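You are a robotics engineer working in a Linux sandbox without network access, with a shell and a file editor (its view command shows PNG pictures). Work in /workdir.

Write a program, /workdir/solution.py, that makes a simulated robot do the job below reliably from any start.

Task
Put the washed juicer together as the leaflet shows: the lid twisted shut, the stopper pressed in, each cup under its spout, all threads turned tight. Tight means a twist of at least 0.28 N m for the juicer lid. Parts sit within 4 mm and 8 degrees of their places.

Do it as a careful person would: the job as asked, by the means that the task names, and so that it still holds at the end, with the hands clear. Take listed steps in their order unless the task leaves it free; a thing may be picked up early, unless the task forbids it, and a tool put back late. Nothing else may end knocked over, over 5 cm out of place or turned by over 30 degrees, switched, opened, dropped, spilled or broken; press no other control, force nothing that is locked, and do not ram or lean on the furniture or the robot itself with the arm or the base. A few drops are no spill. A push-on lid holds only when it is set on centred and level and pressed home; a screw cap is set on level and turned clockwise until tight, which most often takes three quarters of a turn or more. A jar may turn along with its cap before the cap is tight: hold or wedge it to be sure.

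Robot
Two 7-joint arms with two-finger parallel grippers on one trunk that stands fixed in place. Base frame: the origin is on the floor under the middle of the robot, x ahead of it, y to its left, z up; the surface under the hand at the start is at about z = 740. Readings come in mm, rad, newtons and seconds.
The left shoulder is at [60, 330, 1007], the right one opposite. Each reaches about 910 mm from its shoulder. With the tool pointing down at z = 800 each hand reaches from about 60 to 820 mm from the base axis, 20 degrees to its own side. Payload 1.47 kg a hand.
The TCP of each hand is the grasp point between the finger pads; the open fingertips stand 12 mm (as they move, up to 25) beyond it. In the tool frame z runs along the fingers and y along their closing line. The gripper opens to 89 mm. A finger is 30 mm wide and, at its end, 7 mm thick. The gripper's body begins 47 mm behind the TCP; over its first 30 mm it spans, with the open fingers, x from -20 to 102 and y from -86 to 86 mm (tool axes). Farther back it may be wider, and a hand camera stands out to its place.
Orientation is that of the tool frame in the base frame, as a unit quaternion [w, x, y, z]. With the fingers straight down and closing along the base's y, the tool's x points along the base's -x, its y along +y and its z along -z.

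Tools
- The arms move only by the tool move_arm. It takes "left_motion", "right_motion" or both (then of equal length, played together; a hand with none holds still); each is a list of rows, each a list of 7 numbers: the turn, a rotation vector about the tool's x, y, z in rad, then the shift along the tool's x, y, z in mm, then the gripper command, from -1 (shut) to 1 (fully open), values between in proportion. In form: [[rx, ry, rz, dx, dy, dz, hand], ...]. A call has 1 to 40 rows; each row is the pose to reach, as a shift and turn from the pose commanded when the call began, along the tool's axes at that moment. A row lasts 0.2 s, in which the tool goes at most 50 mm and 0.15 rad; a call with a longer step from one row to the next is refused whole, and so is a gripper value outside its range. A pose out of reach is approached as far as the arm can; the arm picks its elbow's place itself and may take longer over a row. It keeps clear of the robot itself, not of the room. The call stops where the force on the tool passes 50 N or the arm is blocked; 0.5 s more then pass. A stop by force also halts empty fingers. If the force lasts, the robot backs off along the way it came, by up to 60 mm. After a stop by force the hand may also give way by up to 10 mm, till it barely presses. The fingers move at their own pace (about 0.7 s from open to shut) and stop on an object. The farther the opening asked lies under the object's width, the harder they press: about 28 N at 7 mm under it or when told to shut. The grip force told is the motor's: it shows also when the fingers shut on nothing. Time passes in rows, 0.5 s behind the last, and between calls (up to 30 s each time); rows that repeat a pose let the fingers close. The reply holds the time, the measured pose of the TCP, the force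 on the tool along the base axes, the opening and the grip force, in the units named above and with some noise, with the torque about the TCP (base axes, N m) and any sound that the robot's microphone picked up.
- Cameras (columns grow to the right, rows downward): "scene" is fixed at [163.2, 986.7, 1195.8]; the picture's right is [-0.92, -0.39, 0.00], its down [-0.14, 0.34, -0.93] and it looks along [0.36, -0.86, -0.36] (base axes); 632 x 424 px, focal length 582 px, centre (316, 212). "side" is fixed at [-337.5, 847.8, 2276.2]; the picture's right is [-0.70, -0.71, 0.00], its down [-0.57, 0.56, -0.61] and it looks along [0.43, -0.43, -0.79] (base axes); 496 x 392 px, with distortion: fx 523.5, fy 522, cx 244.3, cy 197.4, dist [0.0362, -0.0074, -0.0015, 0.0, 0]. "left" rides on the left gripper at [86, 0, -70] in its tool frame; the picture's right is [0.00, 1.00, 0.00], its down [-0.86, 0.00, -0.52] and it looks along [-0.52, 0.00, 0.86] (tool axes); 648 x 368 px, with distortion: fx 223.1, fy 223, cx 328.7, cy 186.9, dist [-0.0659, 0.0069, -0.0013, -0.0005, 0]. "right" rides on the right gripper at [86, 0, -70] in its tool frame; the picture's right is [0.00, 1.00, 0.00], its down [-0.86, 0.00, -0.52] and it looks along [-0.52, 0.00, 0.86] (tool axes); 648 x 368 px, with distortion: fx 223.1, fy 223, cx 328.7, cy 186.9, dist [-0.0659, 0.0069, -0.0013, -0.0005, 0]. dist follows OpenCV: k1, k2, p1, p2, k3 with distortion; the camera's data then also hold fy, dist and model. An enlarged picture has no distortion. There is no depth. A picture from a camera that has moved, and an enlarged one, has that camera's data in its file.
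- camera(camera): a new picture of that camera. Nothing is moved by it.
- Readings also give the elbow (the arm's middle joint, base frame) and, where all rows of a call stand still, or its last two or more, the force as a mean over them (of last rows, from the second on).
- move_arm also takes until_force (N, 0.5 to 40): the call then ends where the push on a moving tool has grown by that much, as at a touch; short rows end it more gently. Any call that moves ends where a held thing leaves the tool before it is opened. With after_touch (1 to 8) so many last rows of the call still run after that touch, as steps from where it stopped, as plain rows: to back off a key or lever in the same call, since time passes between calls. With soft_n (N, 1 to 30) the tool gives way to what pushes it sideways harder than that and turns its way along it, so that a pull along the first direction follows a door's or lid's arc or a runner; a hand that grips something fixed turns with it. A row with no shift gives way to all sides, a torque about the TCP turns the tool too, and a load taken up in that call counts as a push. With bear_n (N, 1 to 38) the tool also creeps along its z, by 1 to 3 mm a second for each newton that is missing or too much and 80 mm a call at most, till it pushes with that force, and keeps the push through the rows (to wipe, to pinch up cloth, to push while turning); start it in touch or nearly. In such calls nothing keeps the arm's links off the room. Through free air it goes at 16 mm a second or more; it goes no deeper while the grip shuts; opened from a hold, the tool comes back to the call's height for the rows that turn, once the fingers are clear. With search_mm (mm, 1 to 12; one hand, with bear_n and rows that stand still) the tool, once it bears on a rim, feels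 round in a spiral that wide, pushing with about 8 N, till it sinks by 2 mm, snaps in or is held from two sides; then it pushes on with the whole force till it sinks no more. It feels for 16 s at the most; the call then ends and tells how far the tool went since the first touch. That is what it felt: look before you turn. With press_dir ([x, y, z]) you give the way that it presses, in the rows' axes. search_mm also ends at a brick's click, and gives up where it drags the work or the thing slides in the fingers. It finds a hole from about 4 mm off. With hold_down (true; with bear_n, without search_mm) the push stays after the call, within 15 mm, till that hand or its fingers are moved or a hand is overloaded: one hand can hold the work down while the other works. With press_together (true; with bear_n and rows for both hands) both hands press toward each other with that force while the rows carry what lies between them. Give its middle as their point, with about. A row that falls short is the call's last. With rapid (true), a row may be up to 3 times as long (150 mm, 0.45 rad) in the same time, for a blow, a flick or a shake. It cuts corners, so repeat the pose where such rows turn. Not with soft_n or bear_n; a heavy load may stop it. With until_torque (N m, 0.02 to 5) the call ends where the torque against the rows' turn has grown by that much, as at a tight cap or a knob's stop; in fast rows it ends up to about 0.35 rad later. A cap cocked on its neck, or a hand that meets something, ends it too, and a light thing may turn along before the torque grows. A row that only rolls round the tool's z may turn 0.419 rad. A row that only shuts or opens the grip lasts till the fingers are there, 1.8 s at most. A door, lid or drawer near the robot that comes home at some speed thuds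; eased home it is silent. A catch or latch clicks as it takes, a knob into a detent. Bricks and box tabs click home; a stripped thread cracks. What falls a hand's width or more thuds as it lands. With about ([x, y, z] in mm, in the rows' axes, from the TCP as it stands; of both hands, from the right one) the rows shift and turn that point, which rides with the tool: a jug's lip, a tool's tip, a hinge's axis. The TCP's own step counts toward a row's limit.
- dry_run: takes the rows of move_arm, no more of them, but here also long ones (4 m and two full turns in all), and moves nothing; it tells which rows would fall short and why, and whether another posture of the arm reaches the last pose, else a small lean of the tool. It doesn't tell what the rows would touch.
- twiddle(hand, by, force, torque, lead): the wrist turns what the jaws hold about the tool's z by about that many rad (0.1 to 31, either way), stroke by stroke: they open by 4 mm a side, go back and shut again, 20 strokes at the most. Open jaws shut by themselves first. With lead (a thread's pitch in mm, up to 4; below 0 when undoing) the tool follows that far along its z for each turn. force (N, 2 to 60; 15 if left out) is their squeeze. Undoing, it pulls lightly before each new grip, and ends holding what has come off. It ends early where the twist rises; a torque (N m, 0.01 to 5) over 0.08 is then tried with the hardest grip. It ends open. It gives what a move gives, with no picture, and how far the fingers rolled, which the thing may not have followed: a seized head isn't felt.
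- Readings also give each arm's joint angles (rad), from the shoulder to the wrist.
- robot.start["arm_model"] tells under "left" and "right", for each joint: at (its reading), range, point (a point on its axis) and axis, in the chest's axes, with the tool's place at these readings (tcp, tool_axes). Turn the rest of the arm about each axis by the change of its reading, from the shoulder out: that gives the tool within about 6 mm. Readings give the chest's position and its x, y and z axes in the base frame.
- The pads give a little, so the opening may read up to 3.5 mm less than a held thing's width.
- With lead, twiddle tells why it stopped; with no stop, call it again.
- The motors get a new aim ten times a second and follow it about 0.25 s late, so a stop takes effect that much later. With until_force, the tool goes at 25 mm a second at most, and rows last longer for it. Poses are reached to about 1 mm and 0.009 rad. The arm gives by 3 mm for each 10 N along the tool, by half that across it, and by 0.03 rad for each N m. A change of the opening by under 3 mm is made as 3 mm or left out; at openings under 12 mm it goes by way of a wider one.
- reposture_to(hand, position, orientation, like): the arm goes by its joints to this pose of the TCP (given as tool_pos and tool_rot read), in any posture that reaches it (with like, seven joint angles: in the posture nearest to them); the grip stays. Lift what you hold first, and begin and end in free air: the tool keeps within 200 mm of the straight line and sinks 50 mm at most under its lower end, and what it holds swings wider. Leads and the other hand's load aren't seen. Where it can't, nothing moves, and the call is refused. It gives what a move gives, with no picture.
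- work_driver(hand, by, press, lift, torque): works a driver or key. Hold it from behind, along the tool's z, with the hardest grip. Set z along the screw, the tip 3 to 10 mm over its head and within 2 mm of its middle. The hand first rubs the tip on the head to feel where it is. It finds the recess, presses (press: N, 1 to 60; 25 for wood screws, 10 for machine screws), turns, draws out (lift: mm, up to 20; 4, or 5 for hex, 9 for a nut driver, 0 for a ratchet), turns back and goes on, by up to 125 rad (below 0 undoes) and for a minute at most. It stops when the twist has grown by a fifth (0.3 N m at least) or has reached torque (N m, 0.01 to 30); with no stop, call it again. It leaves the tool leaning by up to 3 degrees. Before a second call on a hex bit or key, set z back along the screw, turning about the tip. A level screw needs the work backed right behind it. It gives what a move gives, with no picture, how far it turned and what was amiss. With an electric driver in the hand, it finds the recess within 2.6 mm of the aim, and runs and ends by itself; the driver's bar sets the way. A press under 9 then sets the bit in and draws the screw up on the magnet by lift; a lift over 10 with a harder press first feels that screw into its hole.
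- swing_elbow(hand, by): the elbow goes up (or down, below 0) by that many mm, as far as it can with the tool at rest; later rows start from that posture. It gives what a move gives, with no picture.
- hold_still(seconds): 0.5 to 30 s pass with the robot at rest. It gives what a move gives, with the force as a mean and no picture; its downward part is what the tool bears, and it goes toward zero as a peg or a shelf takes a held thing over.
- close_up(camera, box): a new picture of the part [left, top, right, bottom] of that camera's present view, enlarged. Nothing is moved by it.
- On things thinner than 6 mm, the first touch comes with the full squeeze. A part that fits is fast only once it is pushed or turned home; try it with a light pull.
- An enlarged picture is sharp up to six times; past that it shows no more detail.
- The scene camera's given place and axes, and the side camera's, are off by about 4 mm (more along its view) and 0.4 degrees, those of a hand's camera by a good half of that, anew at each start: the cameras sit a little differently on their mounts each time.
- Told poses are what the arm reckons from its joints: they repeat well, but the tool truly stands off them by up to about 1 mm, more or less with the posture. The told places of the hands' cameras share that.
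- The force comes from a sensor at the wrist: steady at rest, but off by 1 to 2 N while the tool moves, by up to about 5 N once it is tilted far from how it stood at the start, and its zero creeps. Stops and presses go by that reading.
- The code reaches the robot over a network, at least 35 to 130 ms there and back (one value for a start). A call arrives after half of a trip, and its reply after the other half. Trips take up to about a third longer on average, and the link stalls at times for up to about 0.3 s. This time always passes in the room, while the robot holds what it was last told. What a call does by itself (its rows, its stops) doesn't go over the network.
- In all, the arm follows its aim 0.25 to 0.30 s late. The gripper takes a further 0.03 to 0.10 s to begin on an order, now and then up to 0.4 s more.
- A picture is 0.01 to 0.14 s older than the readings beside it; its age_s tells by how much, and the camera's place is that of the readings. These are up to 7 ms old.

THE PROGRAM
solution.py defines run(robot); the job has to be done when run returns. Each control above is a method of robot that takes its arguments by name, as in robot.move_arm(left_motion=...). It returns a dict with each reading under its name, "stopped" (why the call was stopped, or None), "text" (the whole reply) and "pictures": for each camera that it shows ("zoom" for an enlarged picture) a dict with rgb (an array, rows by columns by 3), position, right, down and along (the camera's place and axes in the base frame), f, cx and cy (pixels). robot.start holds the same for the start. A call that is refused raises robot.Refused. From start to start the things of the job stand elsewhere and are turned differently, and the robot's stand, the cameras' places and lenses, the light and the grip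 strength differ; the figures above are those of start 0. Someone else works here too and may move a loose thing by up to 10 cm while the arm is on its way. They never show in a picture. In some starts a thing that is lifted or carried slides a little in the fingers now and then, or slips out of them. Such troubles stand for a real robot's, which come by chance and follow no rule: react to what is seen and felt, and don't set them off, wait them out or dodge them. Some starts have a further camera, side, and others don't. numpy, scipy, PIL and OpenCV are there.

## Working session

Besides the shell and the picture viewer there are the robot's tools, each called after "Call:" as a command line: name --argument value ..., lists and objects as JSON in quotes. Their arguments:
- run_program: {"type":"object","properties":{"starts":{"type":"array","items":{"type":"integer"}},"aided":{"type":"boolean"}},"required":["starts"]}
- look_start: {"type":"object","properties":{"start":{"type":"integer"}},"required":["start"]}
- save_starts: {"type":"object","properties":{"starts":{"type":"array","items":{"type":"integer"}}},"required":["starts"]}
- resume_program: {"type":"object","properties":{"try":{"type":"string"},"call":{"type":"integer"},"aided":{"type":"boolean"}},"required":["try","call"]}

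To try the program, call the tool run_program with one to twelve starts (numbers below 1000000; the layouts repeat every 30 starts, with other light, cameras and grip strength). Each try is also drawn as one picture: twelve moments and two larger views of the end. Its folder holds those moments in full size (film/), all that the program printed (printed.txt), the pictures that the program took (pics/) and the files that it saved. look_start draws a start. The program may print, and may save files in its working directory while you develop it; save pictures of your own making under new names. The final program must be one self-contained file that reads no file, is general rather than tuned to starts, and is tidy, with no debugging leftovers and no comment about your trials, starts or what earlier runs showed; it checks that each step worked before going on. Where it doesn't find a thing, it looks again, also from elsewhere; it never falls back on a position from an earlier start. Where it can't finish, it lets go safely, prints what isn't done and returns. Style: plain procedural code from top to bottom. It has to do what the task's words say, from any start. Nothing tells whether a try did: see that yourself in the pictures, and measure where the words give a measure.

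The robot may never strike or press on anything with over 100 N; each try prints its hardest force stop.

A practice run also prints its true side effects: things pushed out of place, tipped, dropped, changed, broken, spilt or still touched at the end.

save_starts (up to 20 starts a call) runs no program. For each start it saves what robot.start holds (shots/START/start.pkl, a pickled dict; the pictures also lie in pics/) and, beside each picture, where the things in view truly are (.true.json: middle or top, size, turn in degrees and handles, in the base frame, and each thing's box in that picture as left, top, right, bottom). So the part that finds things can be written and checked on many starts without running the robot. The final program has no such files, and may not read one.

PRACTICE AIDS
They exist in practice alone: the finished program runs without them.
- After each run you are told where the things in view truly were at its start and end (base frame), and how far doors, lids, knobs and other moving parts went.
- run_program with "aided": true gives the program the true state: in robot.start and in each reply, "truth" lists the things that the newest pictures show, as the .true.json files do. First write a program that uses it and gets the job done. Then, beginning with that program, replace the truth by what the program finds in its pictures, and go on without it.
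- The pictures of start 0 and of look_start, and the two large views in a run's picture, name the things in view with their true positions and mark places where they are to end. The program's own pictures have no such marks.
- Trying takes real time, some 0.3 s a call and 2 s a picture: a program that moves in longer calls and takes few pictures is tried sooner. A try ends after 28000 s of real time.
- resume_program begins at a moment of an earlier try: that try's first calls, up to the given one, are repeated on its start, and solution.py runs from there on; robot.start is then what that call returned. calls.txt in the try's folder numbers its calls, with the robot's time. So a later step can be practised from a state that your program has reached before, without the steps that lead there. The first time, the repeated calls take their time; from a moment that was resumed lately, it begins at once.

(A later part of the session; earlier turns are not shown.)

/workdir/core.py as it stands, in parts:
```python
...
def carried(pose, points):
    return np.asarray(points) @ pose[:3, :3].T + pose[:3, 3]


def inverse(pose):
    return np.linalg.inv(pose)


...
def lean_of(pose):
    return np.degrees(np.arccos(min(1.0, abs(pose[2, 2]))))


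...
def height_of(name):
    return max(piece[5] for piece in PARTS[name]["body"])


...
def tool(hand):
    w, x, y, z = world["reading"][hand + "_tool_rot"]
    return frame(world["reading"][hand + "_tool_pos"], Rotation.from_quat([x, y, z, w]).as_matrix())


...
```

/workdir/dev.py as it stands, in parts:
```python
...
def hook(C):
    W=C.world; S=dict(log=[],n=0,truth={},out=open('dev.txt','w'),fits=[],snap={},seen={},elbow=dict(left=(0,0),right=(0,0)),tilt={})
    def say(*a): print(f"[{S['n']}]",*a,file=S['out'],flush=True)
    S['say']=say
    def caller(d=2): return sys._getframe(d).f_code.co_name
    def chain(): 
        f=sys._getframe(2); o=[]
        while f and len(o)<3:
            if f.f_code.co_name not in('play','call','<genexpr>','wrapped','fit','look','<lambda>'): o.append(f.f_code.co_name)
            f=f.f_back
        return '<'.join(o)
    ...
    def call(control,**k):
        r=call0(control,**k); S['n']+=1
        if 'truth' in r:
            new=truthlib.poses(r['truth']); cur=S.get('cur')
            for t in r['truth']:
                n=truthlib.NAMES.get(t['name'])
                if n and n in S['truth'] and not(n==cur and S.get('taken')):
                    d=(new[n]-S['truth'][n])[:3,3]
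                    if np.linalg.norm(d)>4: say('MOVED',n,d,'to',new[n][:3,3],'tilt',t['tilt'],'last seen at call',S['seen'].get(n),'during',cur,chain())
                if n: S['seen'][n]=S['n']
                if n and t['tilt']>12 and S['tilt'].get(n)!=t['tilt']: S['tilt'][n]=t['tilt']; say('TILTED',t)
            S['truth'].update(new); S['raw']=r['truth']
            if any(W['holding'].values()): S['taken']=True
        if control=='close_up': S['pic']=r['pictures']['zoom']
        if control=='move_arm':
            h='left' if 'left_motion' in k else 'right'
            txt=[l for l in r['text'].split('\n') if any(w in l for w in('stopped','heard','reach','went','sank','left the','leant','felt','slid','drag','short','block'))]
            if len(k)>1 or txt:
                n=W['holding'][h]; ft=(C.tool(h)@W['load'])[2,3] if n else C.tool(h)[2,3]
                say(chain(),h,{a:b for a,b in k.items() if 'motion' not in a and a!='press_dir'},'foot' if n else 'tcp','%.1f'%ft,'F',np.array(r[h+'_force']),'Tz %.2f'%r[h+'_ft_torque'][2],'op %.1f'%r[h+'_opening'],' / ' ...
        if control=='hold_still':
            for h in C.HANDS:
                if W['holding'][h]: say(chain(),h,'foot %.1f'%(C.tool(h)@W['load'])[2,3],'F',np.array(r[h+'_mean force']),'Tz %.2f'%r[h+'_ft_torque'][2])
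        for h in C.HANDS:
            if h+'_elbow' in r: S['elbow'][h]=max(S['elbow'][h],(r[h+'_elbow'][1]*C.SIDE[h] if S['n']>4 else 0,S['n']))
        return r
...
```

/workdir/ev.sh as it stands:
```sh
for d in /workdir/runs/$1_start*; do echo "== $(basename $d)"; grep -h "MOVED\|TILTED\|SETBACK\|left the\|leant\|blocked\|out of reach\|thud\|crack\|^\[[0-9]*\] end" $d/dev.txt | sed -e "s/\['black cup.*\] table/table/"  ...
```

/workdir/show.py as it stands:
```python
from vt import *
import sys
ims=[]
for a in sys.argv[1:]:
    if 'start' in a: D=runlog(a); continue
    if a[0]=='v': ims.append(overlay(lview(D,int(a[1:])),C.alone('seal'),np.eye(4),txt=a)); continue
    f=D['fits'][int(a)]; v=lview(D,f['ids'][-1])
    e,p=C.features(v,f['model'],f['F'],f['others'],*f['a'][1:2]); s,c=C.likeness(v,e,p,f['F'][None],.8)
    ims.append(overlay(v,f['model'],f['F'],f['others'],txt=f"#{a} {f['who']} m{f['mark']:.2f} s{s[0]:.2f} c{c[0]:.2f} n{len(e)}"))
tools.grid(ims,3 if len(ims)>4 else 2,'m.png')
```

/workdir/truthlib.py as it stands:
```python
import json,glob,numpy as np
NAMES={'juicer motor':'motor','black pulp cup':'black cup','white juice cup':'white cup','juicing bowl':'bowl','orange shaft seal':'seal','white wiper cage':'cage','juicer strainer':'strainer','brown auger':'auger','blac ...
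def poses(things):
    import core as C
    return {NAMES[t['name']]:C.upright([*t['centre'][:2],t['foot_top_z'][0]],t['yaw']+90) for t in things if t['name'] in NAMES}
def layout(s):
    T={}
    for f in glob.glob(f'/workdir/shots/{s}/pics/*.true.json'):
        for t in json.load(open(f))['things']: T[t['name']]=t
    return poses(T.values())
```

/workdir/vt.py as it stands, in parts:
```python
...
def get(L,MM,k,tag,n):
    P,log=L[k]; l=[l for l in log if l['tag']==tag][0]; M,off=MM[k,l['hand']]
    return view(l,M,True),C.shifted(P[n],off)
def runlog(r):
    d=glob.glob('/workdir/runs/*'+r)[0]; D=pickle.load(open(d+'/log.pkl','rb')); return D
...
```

```bash
cd /workdir; python - <<'E'
s=open('/workdir/dev.py').read()
s=s.replace("""            new=truthlib.poses(r['truth']); cur=S.get('cur')
""","""            new=truthlib.poses(r['truth']); cur=S.get('cur')
            for h in C.HANDS:
                n=W['holding'][h]
                if not n: S['inhand'].pop(h,None); continue
                S['taken']=True
                for t in r['truth']:
                    if truthlib.NAMES.get(t['name'])==n:
                        now=np.r_[C.carried(C.inverse(C.tool(h)),np.array(t['centre'])),t['tilt']]; was=S['inhand'].setdefault(h,now)
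                        if np.linalg.norm((now-was)[:3])>3: say('SLID',n,'tool frame',now-was,'base',C.tool(h)[:3,:3]@(now-was)[:3],'z',t['centre'][2],chain()); S['inhand'][h]=now
""").replace("            if any(W['holding'].values()): S['taken']=True\n","").replace("seen={},","seen={},inhand={},")
open('/workdir/dev.py','w').write(s)
E
sed -i 's/grep -h "MOVED/grep -h "SLID\\|MOVED/' ev.sh
cat > t8.py <<'E'
import re,glob,sys,numpy as np
for f in sorted(glob.glob(f'/workdir/runs/{sys.argv[1]}_start*/dev.txt')):
    L=[l for l in open(f) if 'check_load' in l and ' mark ' in l]
    for a,b in zip(L[::2],L[1::2]):
        g=lambda l:(float(re.search(r'mark (\S+)',l)[1]),np.array(re.search(r'chg \[(.*?)\]',l)[1].split(),float),np.array(re.search(r'err \[(.*?)\]',l)[1].split(),float))
        (m,c,e),(m2,c2,e2)=g(a),g(b)
        use=m2>m+.08
        if use or np.abs(e).max()>2.6 or m<.3: print(f.split('/')[-2][4:],' '.join(a.split()[1:2]+a.split()[3:4]),m,e,'WIDE' if use else 'wide',m2,c2,e2)
E
python t8.py 019
```

```text
start1 #29 bowl 0.46 [1.  0.6 4.5] wide 0.46 [ 0.3 -1.   2.5  0.9 -0.   0.7] [0.9 0.6 4.4]
start1 #96 auger 0.23 [-0.1 -0.3 -0.3] wide 0.24 [-1.3  0.1 -1.   0.   4.2  0. ] [ 1.8 -1.7  0.5]
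start1 #100 auger 0.22 [ 0.2 -0.2  0. ] wide 0.25 [-1.2 -0.  -0.5  0.   3.4  0. ] [ 1.5 -1.   0.2]
start1 #115 lid 0.49 [ 0.7 -1.3  2.7] wide 0.49 [ 0.2  0.3  1.  -0.   0.9 -0. ] [ 0.4 -1.3  1.8]
start1 #121 lid 0.47 [ 0.3 -0.2  2.8] wide 0.48 [-0.   0.2  5.   0.   1.   0. ] [ 0.4 -0.5 -0.8]
start1 #125 lid 0.46 [ 1.4 -1.3  3.9] wide 0.47 [-0.1  0.2  1.7 -0.   1.4 -0. ] [ 1.2 -1.3  3.1]
start1 #132 hopper 0.63 [-0.4  0.7  4.7] WIDE 0.73 [-0.8  0.8  2.8  1.6  0.2  0.1] [ 1.2 -1.5  3.6]
start2 #111 lid 0.59 [-0.2 -0.3  3.6] wide 0.58 [ 0.4 -0.1 -0.5 -0.  -1.6  0. ] [-0.2 -0.3  3.6]
start28 #12 black 0.73 [ 0.5 -1.6  2.9] wide 0.73 [-0.2 -0.1  0.1  0.1 -0.3  0. ] [ 0.4 -1.5  2.8]
start28 #16 black 0.58 [-0.  -1.5  2.7] wide 0.59 [ 0.4  0.1 -0.4 -0.   0.1 -0. ] [ 0.  -1.5  2.9]
start28 #39 bowl 0.48 [-0.1 -0.7  3.7] wide 0.49 [ 0.5  0.3 -0.3  0.  -0.3 -0.4] [-0.1 -0.8  3.8]
start28 #102 auger 0.24 [-0.4 -0.4  2.2] wide 0.25 [-0.3  0.4 -1.7 -0.   4.8 -0. ] [ 3.3 -0.6  4. ]
start28 #106 auger 0.25 [-0.1  0.   1.6] wide 0.29 [-0.9 -0.  -1.   0.   4.6 -0. ] [3.2 0.2 2.7]
start28 #113 lid 0.42 [-0.1 -0.5  3.4] wide 0.41 [ 1.5 -0.9 -0.1  0.1 -1.5  0. ] [-0.1 -0.5  3.4]
start28 #117 lid 0.55 [ 0.8 -1.4  3.3] wide 0.55 [-0.1 -0.1  0.1  0.  -0.  -0. ] [ 0.8 -1.4  3.3]
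start28 #119 lid 0.39 [ 1.3 -1.4  4.6] wide 0.41 [-0.8 -0.   0.2 -0.   2.7 -0. ] [ 0.8 -1.4  4.6]
start28 #123 lid 0.54 [ 0.3 -0.8  3.3] wide 0.54 [-0.5 -0.  -0.1  0.  -0.8 -0. ] [ 0.3 -0.8  3.3]
start3 #88 strainer 0.63 [-0.4  1.6  5.4] wide 0.66 [-0.   0.5  5.9  2.3 -0.8  0. ] [ 0.5 -1.5  2.5]
start3 #92 strainer 0.57 [-0.5  2.7  4.7] WIDE 0.65 [-0.5  1.2  3.  -0.9 -1.5  0.1] [-0.1 -0.2  2.8]
start3 #121 hopper 0.73 [ 0.8 -0.1  3.8] wide 0.73 [ 0.5  0.4 -0.2  1.4 -0.5 -0.1] [ 0.8 -0.1  3.9]
start4 #6 black 0.34 [ 0.7 -0.3 16.7] WIDE 0.6 [ 0.5 -0.4 15.1  0.4 -1.2  0. ] [0.8 0.1 1.8]
start4 #17 white 0.32 [ 1.4  0.6 29.2] WIDE 0.47 [ 3.3 -1.3 19.9  0.1 -3.  -0. ] [1.2 1.6 9.5]
start4 #21 white 0.42 [0.2 0.9 9.8] WIDE 0.62 [-3.4  0.5  6.7  0.3  2.3  0. ] [ 0.  -0.2  3.5]
start4 #107 lid 0.37 [ 2.4 -0.3  5.8] wide 0.45 [ 0.1 -0.3  6.1 -0.   1.6  0. ] [ 1.9 -0.6  0.4]
start4 #118 hopper 0.71 [-0.4 -0.4  3. ] wide 0.67 [ 1.1 -0.5  0.8 -1.  -0.5  0.1] [-0.7  0.   2.7]
start4 #124 hopper 0.67 [ 2.6 -2.2  2.7] wide 0.71 [-0.1 -0.2  4.5  0.2 -0.5  0. ] [0.2 0.7 1.1]
start4 #128 hopper 0.68 [ 1.2 -1.7  3.5] wide 0.72 [-0.8 -0.6  4.1  0.6 -0.7 -0.1] [-1.1  1.2  2. ]
start5 #119 auger 0.23 [ 0.5  0.1 -0.6] wide 0.25 [-0.2  0.1 -1.3 -0.   4.3 -0. ] [ 3.7 -0.1  0.8]
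start5 #123 auger 0.26 [ 0.4  0.9 -0.1] wide 0.27 [-0.7  0.2 -1.1 -0.   4.6 -0. ] [4.  0.4 1.4]
start5 #127 auger 0.25 [ 1.6  0.3 -0.5] wide 0.27 [-0.5  0.1 -1.  -0.   4.5 -0. ] [ 4.3 -0.1  0.6]
start5 #145 hopper 0.72 [0.5 0.2 2.8] wide 0.73 [-0.9  0.3 -0.8  1.5  0.3  0.1] [0.1 0.4 3.1]
start5 #160 pusher 0.39 [1.2 0.2 0.3] WIDE 0.5 [-2.7 -0.1 -1.8  0.   5.9 -0. ] [2.4 1.1 1.3]
start6 #101 strainer 0.62 [-0.6 -1.5  3.4] wide 0.62 [ 0.1 -0.1 -0.1 -0.5  0.3 -0.2] [-0.6 -1.5  3.5]
start6 #109 strainer 0.63 [ 0.2 -1.3  3. ] wide 0.64 [ 1.7 -0.6 -0.  -1.1 -0.7 -0.5] [-0.  -1.2  3.4]
start6 #120 auger 0.26 [-0.2  0.5 -0. ] wide 0.27 [-0.2  0.6 -1.6 -0.   4.2 -0. ] [ 3.1 -0.6  1.6]
start6 #124 auger 0.22 [ 1.  -0.4  0.3] wide 0.25 [-0.5  0.2 -1.1 -0.   4.3 -0. ] [ 3.4 -1.1  1.4]
start6 #128 auger 0.23 [-0.5  1.1 -0.6] wide 0.23 [-0.1  0.2 -2.  -0.   4.7 -0. ] [3.6 0.2 1.4]
start6 #132 auger 0.25 [-0.  -0.2 -0.2] wide 0.25 [-0.6  0.4 -1.3 -0.   4.5 -0. ] [ 3.3 -1.   1.3]
start6 #136 auger 0.23 [ 1.   0.  -0.2] wide 0.24 [-0.5  0.1 -1.2 -0.   4.3 -0. ] [ 3.3 -0.6  0.9]
start6 #140 auger 0.25 [0.4 0.  0.1] wide 0.25 [-0.2  0.3 -1.6 -0.   4.1 -0. ] [ 3.9 -1.   1.9]
start6 #144 auger 0.22 [ 1.2 -0.5 -0.1] wide 0.24 [-0.7  0.1 -0.9  0.   4.2 -0. ] [ 3.3 -1.1  0.7]
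start6 #148 auger 0.23 [0.1 0.3 0. ] wide 0.24 [-0.8  0.3 -0.8 -0.   4.7 -0. ] [ 3.3 -0.6  1.2]
start6 #152 auger 0.22 [ 1.2 -0.3  0.6] wide 0.24 [-0.8  0.1 -0.8 -0.   4.4 -0. ] [ 3.5 -1.   1.4]
start6 #156 auger 0.25 [-0.  -0.7 -0.6] wide 0.26 [-0.3  0.3 -1.5 -0.   4.4 -0. ] [ 3.6 -1.6  1. ]
start6 #160 auger 0.25 [ 0.6 -0.3  0.5] wide 0.27 [-0.6 -0.  -0.9 -0.   4.5 -0. ] [ 2.9 -0.9  1.4]
start7 #17 white 0.71 [1.2 1.  2.9] wide 0.7 [ 0.4 -0.5  0.9 -0.2 -0.5  0. ] [1.1 0.8 2.5]
start7 #66 gate 0.67 [ 0.3 -1.3  2.7] wide 0.67 [ 0.2 -0.3 -0.7  0.   0.9  0. ] [ 0.4 -1.4  3.3]
start7 #98 auger 0.23 [ 0.6 -0.6 -0.1] wide 0.25 [-0.9  0.  -0.9 -0.   3.9 -0. ] [ 2.7 -1.6  0.8]
start7 #102 auger 0.25 [ 2.  -0.6  0.6] wide 0.26 [-1.7  0.1 -0.2  0.   3.7 -0. ] [ 3.2 -1.3  0.4]
start7 #124 hopper 0.68 [-0.4  0.8  2.8] wide 0.68 [-0.1 -0.2  1.9 -0.1 -0.2 -0. ] [-1.1  2.5  2. ]
start7 #126 hopper 0.61 [ 2.2 -4.3  4.2] WIDE 0.71 [0.2 0.1 5.2 0.3 0.1 0. ] [ 0.5 -0.2  2.1]
start9 #107 lid 0.47 [ 0.3 -1.1  2.7] wide 0.47 [ 0.   0.3  0.1 -0.1  1.6  0. ] [ 0.3 -1.1  2.6]
start9 #111 lid 0.55 [-0.1 -1.2  3. ] wide 0.56 [ 0.2  0.2  0.2 -0.  -1.5  0. ] [-0.1 -1.2  3. ]
```

```bash
cd /workdir; sed -i "s/C.upright(\[\*t\['centre'\]\[:2\],t\['foot_top_z'\]\[0\]\]/C.upright([*t['centre'][:2],t['foot_top_z'][0] if t['tilt']==0 else t['centre'][2]-C.height_of(NAMES[t['name']])\/2]/" truthlib.py; grep -n "return {" truthlib.py; awk '/===== black/,/===== bowl/' runs/019_start4/dev.txt | grep "plan\|check_load\|feel_way<take\|feel_way<insert" | cut -c1-150; python - <<'E'
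from vt import *
for r,ids in (('019_start4',(6,10,17,21,107)),('019_start3',(88,92)),('019_start7',(124,126))):
    D=runlog(r)
    for i in ids:
        f=D['fits'][i]; l=D['log'][f['ids'][-1]]; n=list(f['model'])[0]; h=l['hand']; T=l['tool'][h]
        import truthlib
        t=[t for t in l['raw'] if truthlib.NAMES.get(t['name'])==n][0]
        mid=C.carried(f['pose']@f['model'][n],C.UP*C.height_of(n)/2); d=np.array(t['centre'])-mid
        print(r,i,n,'tooltilt %.0f'%C.lean_of(T),'base',d,'tool',T[:3,:3].T@d,'tilt',t['tilt'],'op',l['opening'][h])
E
python show.py 019_start6 120 122 119 019_start4 6 17 19
```

```text
5:    return {NAMES[t['name']]:C.upright([*t['centre'][:2],t['foot_top_z'][0] if t['tilt']==0 else t['centre'][2]-C.height_of(NAMES[t['name']])/2],t['yaw']+90) for t in things if t['name'] in NAMES}
[61] plan left heading 0 tilt 0 turn 300 cost 0.5
[65] plan left heading -15 tilt 0 turn 315 cost 0.5
[72] feel_way<take<fit_part left {'until_force': 6} tcp 826.9 F [ 0.5  0.1 -0.2] Tz 0.01 op 71.9 
[77] #6 check_load black cup mark 0.34 chg [ 0.2 -0.3  0.1  0.1  0.1 -0. ] err [ 0.7 -0.3 16.7] yaw 0.4 lean 0.3
[77] #7 check_load black cup mark 0.60 chg [ 0.5 -0.4 15.1  0.4 -1.2  0. ] err [0.8 0.1 1.8] yaw 0.4 lean 1.1
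[81] feel_way<insert<fit_part left {'until_force': 6} foot 766.0 F [ 0.3 -0.2 -0.6] Tz 0.01 op 58.0 
[82] #10 check_load black cup mark 0.55 chg [-0.1  0.2  0.7 -0.1  0.1 -0. ] err [1.  0.3 1.3] yaw -3.2 lean 0.1
[82] #11 check_load black cup mark 0.55 chg [-0.4  0.2  1.2 -0.   0.2 -0. ] err [0.9 0.5 0.8] yaw -3.2 lean 0.2
[87] feel_way<insert<fit_part left {'until_force': 3} foot 750.9 F [ 0.4 -0.1  0.3] Tz -0.01 op 58.0 stopped in row 9 (left hand): touch; the commande
[95] plan right heading 0 tilt 0 turn 60 cost 0.3
[101] plan right heading 0 tilt 0 turn 60 cost 0.2
[108] feel_way<take<fit_part right {'until_force': 6} tcp 829.1 F [-0.4  0.1 -0.1] Tz 0.00 op 71.9 
[114] #17 check_load white cup mark 0.32 chg [ 0.5 -0.7  0.1  0.2  0.4 -0. ] err [ 1.4  0.6 29.2] yaw -0.1 lean 0.6
[114] #18 check_load white cup mark 0.47 chg [ 3.3 -1.3 19.9  0.1 -3.  -0. ] err [1.2 1.6 9.5] yaw -0.1 lean 3.3
[118] feel_way<insert<fit_part right {'until_force': 6} foot 766.1 F [-0.4  0.3 -0.9] Tz 0.00 op 56.0 
[119] #21 check_load white cup mark 0.42 chg [ 0.1 -0.1  0.4  0.   0.1 -0. ] err [0.2 0.9 9.8] yaw -0.6 lean 0.5
[119] #22 check_load white cup mark 0.62 chg [-3.4  0.5  6.7  0.3  2.3  0. ] err [ 0.  -0.2  3.5] yaw -0.6 lean 2.6
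[122] feel_way<insert<fit_part right {'until_force': 3} foot 752.2 F [-0.5  0.2  0. ] Tz 0.00 op 56.0 stopped in row 7 (right hand): touch; the comman
019_start4 6 black cup tooltilt 0 base [ -0.38   0.33 -15.84] tool [-0.54  0.1  15.84] tilt 1 op 58.0
019_start4 10 black cup tooltilt 1 base [-1.26 -0.43 -0.97] tool [-0.34  1.28  0.98] tilt 1 op 58.0
019_start4 17 white cup tooltilt 0 base [ -1.8    0.41 -28.34] tool [-0.28 -1.62 28.36] tilt 1 op 56.0
019_start4 21 white cup tooltilt 3 base [-0.24 -0.65 -8.13] tool [-1.16  0.05  8.08] tilt 3 op 56.0
019_start4 107 lid tooltilt 0 base [-1.    0.44 -5.4 ] tool [-1.1   0.03  5.4 ] tilt 0 op 44.7
019_start3 88 strainer tooltilt 0 base [-2.15  1.96 -8.2 ] tool [ 0.02 -2.98  8.18] tilt 2 op 4.7
019_start3 92 strainer tooltilt 4 base [ 0.45 -2.92 -2.95] tool [-1.86  2.06  3.12] tilt 2 op 4.7
019_start7 124 hopper tooltilt 46 base [ 0.75 -1.   -1.21] tool [0.66 1.6  0.08] tilt 1 op 4.0
019_start7 126 hopper tooltilt 47 base [-0.44  4.1  -4.44] tool [-0.18  0.45  6.04] tilt 1 op 4.0
```

View /workdir/m.png

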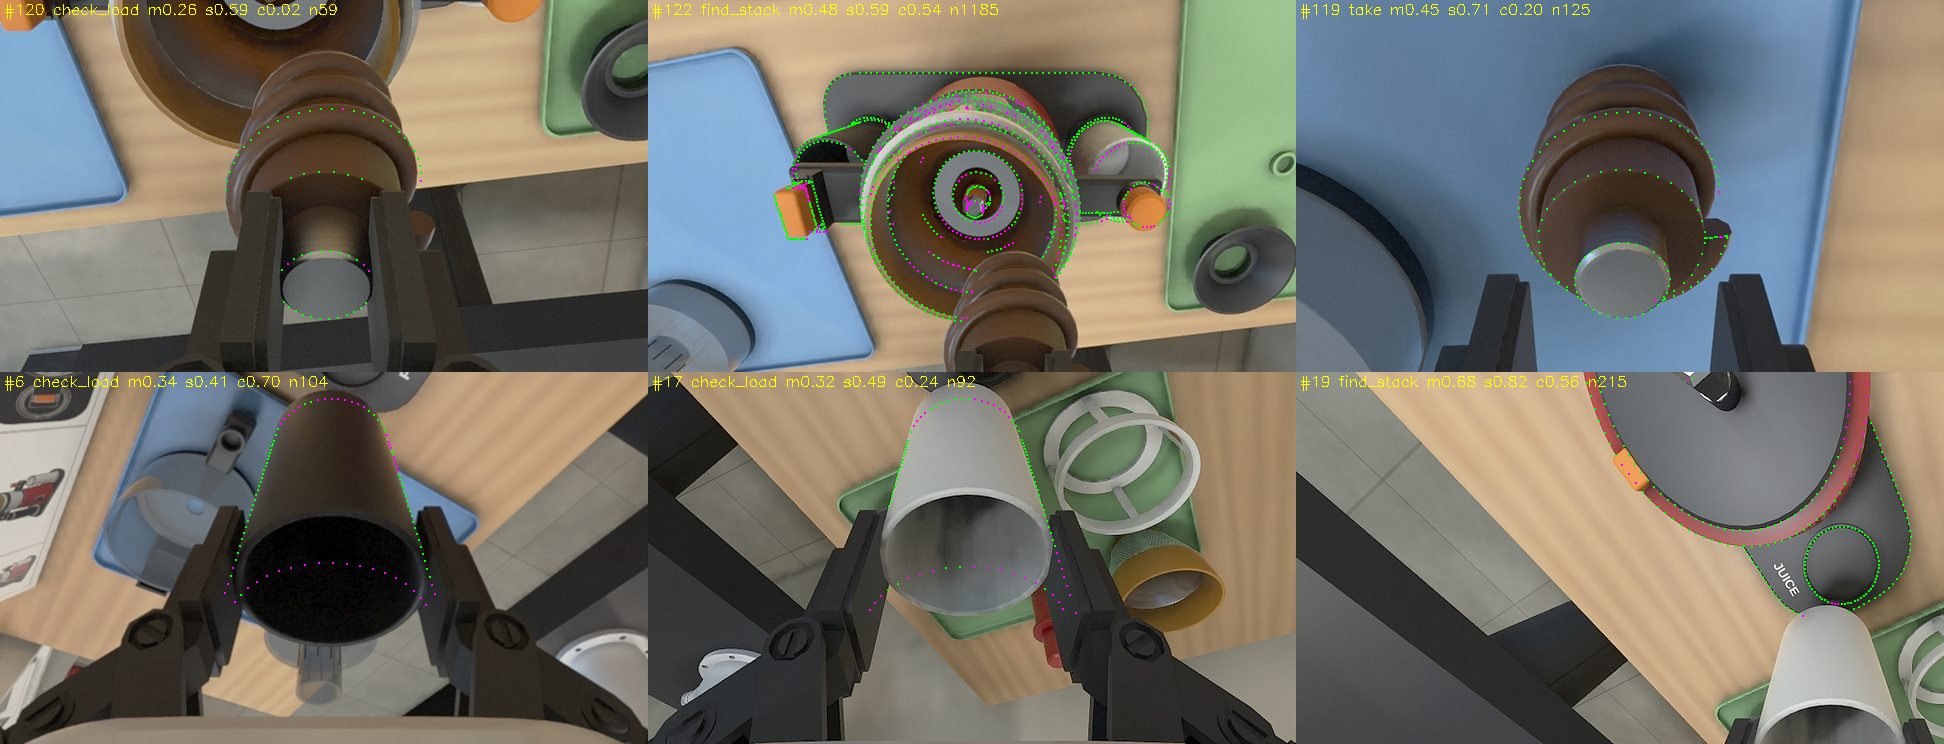

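```bash
cd /workdir; cat > pt.sh <<'E'
# usage: pt.sh run part [maxlines]
awk -v p="===== $2" 'index($0,p){on=1;print;next} /=====/{on=0} on' /workdir/runs/$1/dev.txt | grep -v "load_on<unload\|let_go\|feel_way<take\|MOVED\| sight " | sed -e 's/; the commanded pose now.*//' -e 's/<fit_part//' -e 's/ hand)//' -e "s/'//g" -e 's/  */ /g' -e 's/the [a-z]* tool went since the first touch/went/' | awk '/check_load/{c++; if(c%2==0) next} {print}' | cut -c1-170 | head -${3:-40}
E
sh pt.sh 019_start5 strainer 16; sh pt.sh 019_start6 strainer 20 | tail -14;  sh pt.sh 019_start1 lid 42 | tail -36
```

```text
[404] ===== strainer t=555
[404] plan right heading 0 tilt 15 turn 15 cost 4.0
[409] plan right heading 0 tilt 15 turn 15 cost 4.0
[412] #87 take strainer mark 0.55 chg [-0.1 0. 0.2 0. 0. 0. ] err [ 0.3 0.5 -0.8] yaw 0.0 lean 0.0
[423] #88 check_load strainer mark 0.47 chg [ 0.3 0.8 -0.3 0.2 -0.9 0.4] err [-0.5 1.1 0.2] yaw 0.1 lean 1.1
[424] #90 find_stack motor mark 0.52 chg [ 1.1 -0.2 0. 0. 0. -0.2] err [ 1.3 0.4 -0.4] yaw -0.4 lean 0.0
[425] #91 find_stack motor mark 0.54 chg [ 0.1 -0. 0. 0. 0. -0.3] err [ 1.4 0.4 -0.4] yaw -0.7 lean 0.0
[428] #92 check_load strainer mark 0.49 chg [-0. 0.6 -0.2 0.3 0.1 0.2] err [-0.3 -0.2 1.3] yaw -0.6 lean 0.4
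[432] load_on<insert right foot 946.2 F [ 0.4 0.7 -0.9] Tz -0.04
[433] feel_way<insert right {until_force: 3} foot 887.0 F [ 0.5 0.1 -0.9] Tz -0.01 op 5.2 
[434] feel_way<insert right {until_force: 3} foot 880.1 F [0.7 0.9 0.1] Tz -0.03 op 5.2 stopped in row 8 (right: touch
[435] bear<insert right {bear_n: 6, search_mm: 4} foot 879.9 F [1.5 0.6 5.4] Tz -0.02 op 5.2 went: [-2.1, -1.9, -0.4]
[445] #94 check_load strainer mark 0.46 chg [-0. 0.2 0.1 0.3 0.1 0.2] err [0. 0.4 1. ] yaw -0.3 lean 0.4
[446] #96 find_stack motor mark 0.42 chg [-0.2 -1.5 0. 0. 0. 0.7] err [ 1.1 -1.1 -0.4] yaw -0.0 lean 0.0
[447] #97 find_stack motor mark 0.46 chg [ 0.1 -0.2 0. 0. 0. 0.1] err [ 1.2 -1.3 -0.4] yaw 0.1 lean 0.0
[451] #98 check_load strainer mark 0.49 chg [ 0. 0. -0.1 0. -0.4 0. ] err [-0. -0.1 1. ] yaw 0.1 lean 0.7
[442] plan right heading 0 tilt 15 turn 75 cost 3.8
[446] plan right heading 0 tilt 15 turn 75 cost 3.8
[449] #88 take strainer mark 0.69 chg [ 0.1 -0.6 0.8 0. 0. 0. ] err [-0.4 -0.7 -0.4] yaw -7.0 lean 0.0
[459] #89 check_load strainer mark 0.64 chg [-0.3 -0.6 -0.4 -0.9 -1.5 0.1] err [ 0.1 -2.2 0.8] yaw -5.7 lean 1.6
[460] #91 find_stack motor mark 0.50 chg [-0.3 1. 0. 0. 0. 0.1] err [-1.7 1. -0.5] yaw -0.1 lean 0.0
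[461] #92 find_stack motor mark 0.62 chg [ 0.3 -0.2 0. 0. 0. -0. ] err [-1.5 0.8 -0.5] yaw -0.1 lean 0.0
[465] #93 check_load strainer mark 0.66 chg [ 0.1 -0.2 -0.4 -0. 0.2 0. ] err [-0.4 -2.2 1.2] yaw -6.2 lean 0.2
[469] load_on<insert right foot 946.8 F [ 0.3 0.4 -1. ] Tz 0.02
[470] feel_way<insert right {until_force: 3} foot 887.5 F [ 0. -0.1 -0.8] Tz 0.00 op 5.1 
[471] feel_way<insert right {until_force: 3} foot 880.7 F [ 0.1 -0.1 0.7] Tz 0.01 op 5.1 stopped in row 8 (right: touch
[472] bear<insert right {bear_n: 6, search_mm: 4} foot 880.4 F [2.2 3. 4.6] Tz 0.09 op 5.1 went: [-1.4, -3.7, -0.1]
[485] #95 check_load strainer mark 0.63 chg [ 0.1 -0.2 -0.3 -0.6 -0.1 -0.2] err [-1.1 -1.1 2.1] yaw -5.9 lean 0.9
[486] #97 find_stack motor mark 0.49 chg [-0.4 -1.7 0. 0. 0. -0.1] err [-2.2 -0.9 -0.5] yaw -0.2 lean 0.0
[487] #98 find_stack motor mark 0.57 chg [ 0.1 -0.5 0. 0. 0. 0.2] err [-2.1 -1.4 -0.5] yaw -0.0 lean 0.0
[527] #118 find_stack motor mark 0.57 chg [0.1 0. 0. 0. 0. 0.1] err [2. 0.6 0.1] yaw -0.5 lean 0.0
[529] feel_way<insert left {until_force: 6} foot 942.7 F [-0.1 0.3 -1. ] Tz -0.02 op 43.2 
[530] #119 check_load lid mark 0.49 chg [-0.4 -0.2 -0.6 0. -1.4 0. ] err [0. 0.2 2.1] yaw -0.4 lean 1.5
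[534] load_on<insert left foot 936.4 F [ 0.9 0.4 -0.7] Tz -0.05
[535] feel_way<insert left {until_force: 3} foot 928.2 F [-0.1 -0.5 -0.2] Tz -0.03 op 43.2 stopped in row 8 (left: touch
[537] load_on<screw_down left foot 928.2 F [-0.1 -0.6 -0.1] Tz -0.04
[538] bear<screw_down left {bear_n: 5, until_torque: 0.15} foot 926.7 F [-0.9 -2.3 3.5] Tz 0.04 op 43.2 
[546] bear<screw_down left {bear_n: 5, until_torque: 0.15} foot 925.8 F [-0.6 -2.5 3.8] Tz 0.03 op 43.2 
[562] bear<screw_down left {bear_n: 5, until_torque: 0.15} foot 925.5 F [ 0.6 -0.5 4.9] Tz 0.03 op 43.6 
[572] bear<screw_down left {bear_n: 5, until_torque: 0.15} foot 925.1 F [1.1 0.3 0.6] Tz -0.03 op 43.6 stopped in row 20 (left: the torque grew by the amount asked; the c
[573] load_on<twist_on<tighten left foot 925.1 F [1.1 0.6 0.5] Tz -0.02
[575] load_on<twist_on<tighten left foot 925.1 F [0.3 0.1 0.2] Tz 0.01
[577] load_on<twist_on<tighten left foot 925.1 F [ 0.1 -0.6 0.1] Tz 0.09
[579] load_on<twist_on<tighten left foot 924.8 F [-0.1 -0.1 0.1] Tz 0.15
[581] load_on<twist_on<tighten left foot 924.8 F [0.1 0.1 0. ] Tz 0.15
[583] load_on<twist_on<tighten left foot 924.8 F [0.1 0.1 0. ] Tz 0.15
[585] load_on<twist_on<tighten left foot 924.8 F [0.1 0.1 0. ] Tz 0.16
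[587] load_on<twist_on<tighten left foot 924.8 F [0. 0.1 0. ] Tz 0.18
[589] load_on<twist_on<tighten left foot 924.8 F [0.1 0.1 0. ] Tz 0.18
[591] load_on<twist_on<tighten left foot 924.8 F [0. 0.1 0.1] Tz 0.18
[593] load_on<twist_on<tighten left foot 924.8 F [0. 0.1 0. ] Tz 0.20
[595] load_on<twist_on<tighten left foot 924.8 F [-0.1 0. 0.3] Tz 0.10
[597] load_on<twist_on<tighten left foot 924.8 F [-0.2 0. 0.3] Tz 0.22
[599] load_on<twist_on<tighten left foot 924.8 F [ 0.2 -0. 0.4] Tz 0.13
[601] load_on<twist_on<tighten left foot 924.8 F [ 0. -0.1 0.4] Tz 0.23
[603] load_on<twist_on<tighten left foot 924.8 F [ 0.1 -0. 0.4] Tz 0.22
[606] bear<screw_down left {bear_n: 5, until_torque: 0.15} foot 924.6 F [0.4 0.2 0.9] Tz 0.03 op 43.6 stopped in row 6 (left: the torque grew by the amount asked; the com
[607] load_on<twist_on<tighten left foot 924.6 F [0.5 0.3 0.8] Tz 0.01
[609] load_on<twist_on<tighten left foot 924.6 F [-0.2 0.3 0.5] Tz 0.24
[611] load_on<twist_on<tighten left foot 924.6 F [-0.2 0.3 0.5] Tz 0.24
[613] load_on<twist_on<tighten left foot 924.6 F [-0.5 0.2 0.4] Tz 0.35
[648] #121 check_load lid mark 0.47 chg [ 1.5 -0.1 1.7 0. -1.2 0. ] err [ 0.3 -0.2 2.8] yaw -0.3 lean 1.2
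[649] #123 find_stack motor mark 0.44 chg [-0.6 1.4 0. 0. 0. 1.3] err [1.4 2. 0.1] yaw 0.7 lean 0.0
[650] #124 find_stack motor mark 0.52 chg [ 0. -0.5 0. 0. 0. -0.2] err [1.4 1.5 0.1] yaw 0.5 lean 0.0
[654] feel_way<insert left {until_force: 6} foot 942.7 F [ 0.9 0.4 -1.1] Tz -0.05 op 43.6 
[655] #125 check_load lid mark 0.46 chg [ 0.4 0.1 1. -0.1 1.1 -0. ] err [ 1.4 -1.3 3.9] yaw -0.1 lean 1.3
```

```bash
cd /workdir; sh pt.sh 019_start4 hopper 22 | tail -19; sh pt.sh 019_start7 pusher 22|tail -15;  sh pt.sh 019_start5 pusher 20 | tail -11; python show.py 019_start5 163 164 159 160
```

```text
[564] plan right heading 15 tilt 45 turn 0 cost 12.6
[569] #117 take hopper mark 0.68 chg [0.2 0.1 0.5 0. 0. 0. ] err [-0.2 -0.4 2. ] yaw 0.0 lean 0.0
[580] #118 check_load hopper mark 0.71 chg [ 0.5 -0.5 0.2 -1.1 0. 0.6] err [-0.4 -0.4 3. ] yaw -0.9 lean 1.0
[581] #120 find_stack motor mark 0.54 chg [ 1.3 -2. 0. 0. 0. -0.3] err [ 0.9 -1.7 0.6] yaw -0.7 lean 0.0
[582] #121 find_stack motor mark 0.37 chg [-0.5 0.9 0. 0. 0. 0. ] err [ 0.4 -0.8 0.6] yaw -0.7 lean 0.0
[585] #122 check_load hopper mark 0.72 chg [ 0. -0.3 0.2 -0.2 -0.1 0.1] err [-0.7 0.9 2.3] yaw -0.8 lean 0.2
[589] load_on<insert right foot 1034.2 F [ 1.3 0.7 -1.2] Tz 0.11
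[590] feel_way<insert right {until_force: 3} foot 1032.5 F [ 1.5 0. -0.8] Tz 0.11 op 4.3 stopped in row 4 (right: touch
[591] bear<insert right {bear_n: 8, search_mm: 4} foot 1017.7 F [2.7 3.8 7.5] Tz -0.03 op 4.3 went: [2.4, -2.6, -1.0]
[605] #124 check_load hopper mark 0.67 chg [ 0.4 0.4 0.6 -0.5 0.4 0.2] err [ 2.6 -2.2 2.7] yaw 0.9 lean 0.5
[606] #126 find_stack motor mark 0.57 chg [0.3 0.1 0. 0. 0. 0. ] err [ 0.7 -0.7 0.6] yaw -0.7 lean 0.0
[607] #127 find_stack motor mark 0.49 chg [-0.1 0.6 0. 0. 0. 0. ] err [ 0.5 -0.1 0.6] yaw -0.7 lean 0.0
[611] #128 check_load hopper mark 0.68 chg [-0.1 0. 0.4 -0. -0. -0.1] err [ 1.2 -1.7 3.5] yaw 1.4 lean 0.4
[613] load_on<insert right foot 1033.9 F [ 1.1 0.9 -0.8] Tz 0.11
[614] feel_way<insert right {until_force: 3} foot 1030.8 F [ 1.1 0.4 -1.1] Tz 0.08 op 4.3 stopped in row 5 (right: touch
[615] bear<insert right {bear_n: 8, search_mm: 4} foot 1016.3 F [ 4.5 -1. 6.9] Tz -0.07 op 4.3 went: [0.2, 0.4, 0.1]
[631] #130 find_stack motor mark 0.40 chg [-0.7 0.3 0. 0. 0. 0.1] err [-0.2 0.2 0.6] yaw -0.6 lean 0.0
[632] #131 find_stack motor mark 0.53 chg [-0.9 0.8 0. 0. 0. 0. ] err [-1.2 0.9 0.6] yaw -0.6 lean 0.0
[632] #132 check_seat hopper mark 0.68 chg [-0.5 -1.2 1.2 0.1 0.5 0. ] err [-0.4 -0.3 1.8] yaw 3.1 lean 0.5
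[704] plan right heading -60 tilt 25 turn 105 cost 10.0
[710] plan right heading -60 tilt 25 turn 105 cost 10.0
[714] #136 take pusher mark 0.56 chg [ 0.1 -0. 0. 0. 0. 0. ] err [0.4 0. 0.2] yaw 0.0 lean 0.0
[726] #137 check_load pusher mark 0.55 chg [-0.7 0.3 -0.3 -0. 0.5 -0. ] err [ 0.1 -0.1 0.7] yaw -0.5 lean 0.4
[727] #139 find_stack motor mark 0.47 chg [ 0.1 -0.7 0. 0. 0. 0.1] err [0.1 0.8 0.1] yaw -0.3 lean 0.0
[728] #140 find_stack motor mark 0.67 chg [-0.3 0.4 0. 0. 0. -0. ] err [-0.2 1.1 0.1] yaw -0.3 lean 0.0
[732] feel_way<insert right {until_force: 6} foot 1046.9 F [ 0.7 -0.2 0.1] Tz 0.04 op 25.6 
[733] #141 check_load pusher mark 0.48 chg [ 0. 0.2 -0. -0. -0.7 -0. ] err [-0.6 -0.1 0.9] yaw 0.1 lean 1.0
[737] load_on<insert right foot 1040.1 F [ 0.9 -0.3 0.1] Tz 0.05
[738] feel_way<insert right {until_force: 3} foot 1030.6 F [0.9 0. 0.4] Tz 0.05 op 25.6 stopped in row 9 (right: touch
[739] bear<insert right {bear_n: 6, search_mm: 4} foot 978.6 F [-0.6 -0.8 5.6] Tz 0.07 op 25.6 went: [0.3, 0.3, -0.1]
[753] #143 find_stack motor mark 0.41 chg [ 1. -0.8 0. 0. 0. 0.3] err [0.9 0.4 0.1] yaw 0.1 lean 0.0
[754] #144 find_stack motor mark 0.31 chg [-0.8 -0.7 0. 0. 0. -0. ] err [ 0.2 -0.3 0.1] yaw 0.1 lean 0.0
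[754] #145 check_seat pusher mark 0.63 chg [-0.4 0.6 0.7 -0.6 -0.2 0. ] err [0.1 0.5 0.8] yaw 0.9 lean 0.6
[760] end [black cup, white cup, bowl, seal, stopper, gate, cage, strainer, auger, lid, hopper, pusher] table 740.1219576286386 elbow {left: (484.1, 52), right: (435.0, 7
[812] move<insert right {} foot 1038.4 F [ 0.9 1.4 -0.7] Tz -0.07 op 26.0 right hand out of reach, approached as far as the arm can: row 1 (row 1: the arm is stretched; s
[814] load_on<insert right foot 1039.1 F [ 0.9 1.2 -0.7] Tz -0.08
[815] feel_way<insert right {until_force: 3} foot 1032.1 F [1. 0.9 0.3] Tz -0.03 op 26.0 stopped in row 9 (right: touch
[816] bear<insert right {bear_n: 6, search_mm: 4} foot 980.5 F [0.5 1. 0.7] Tz -0.06 op 26.0 went: [1.6, 1.2, -51.8] / stopped in row 2 (right: it sank and bears again, o
[821] #162 find_stack motor mark 0.33 chg [1.9 0.2 0. 0. 0. 0.5] err [ 2.8 1.4 -0.4] yaw 0.0 lean 0.0
[821] #163 find_stack motor mark 0.33 chg [1.9 0.2 0. 0. 0. 0.5] err [ 2.8 1.4 -0.4] yaw 0.1 lean 0.0
[821] SETBACK pusher the juicer was not recognised
[827] ===== pusher t=1222
[827] SETBACK pusher there is no room to grip it
[829] ===== pusher t=1225
[829] SETBACK pusher there is no room to grip itTraceback (most recent call last):
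  File "/workdir/show.py", line 7, in <module>
    f=D['fits'][int(a)]; v=lview(D,f['ids'][-1])
      ~~~~~~~~~^^^^^^^^
IndexError: list index out of range
```

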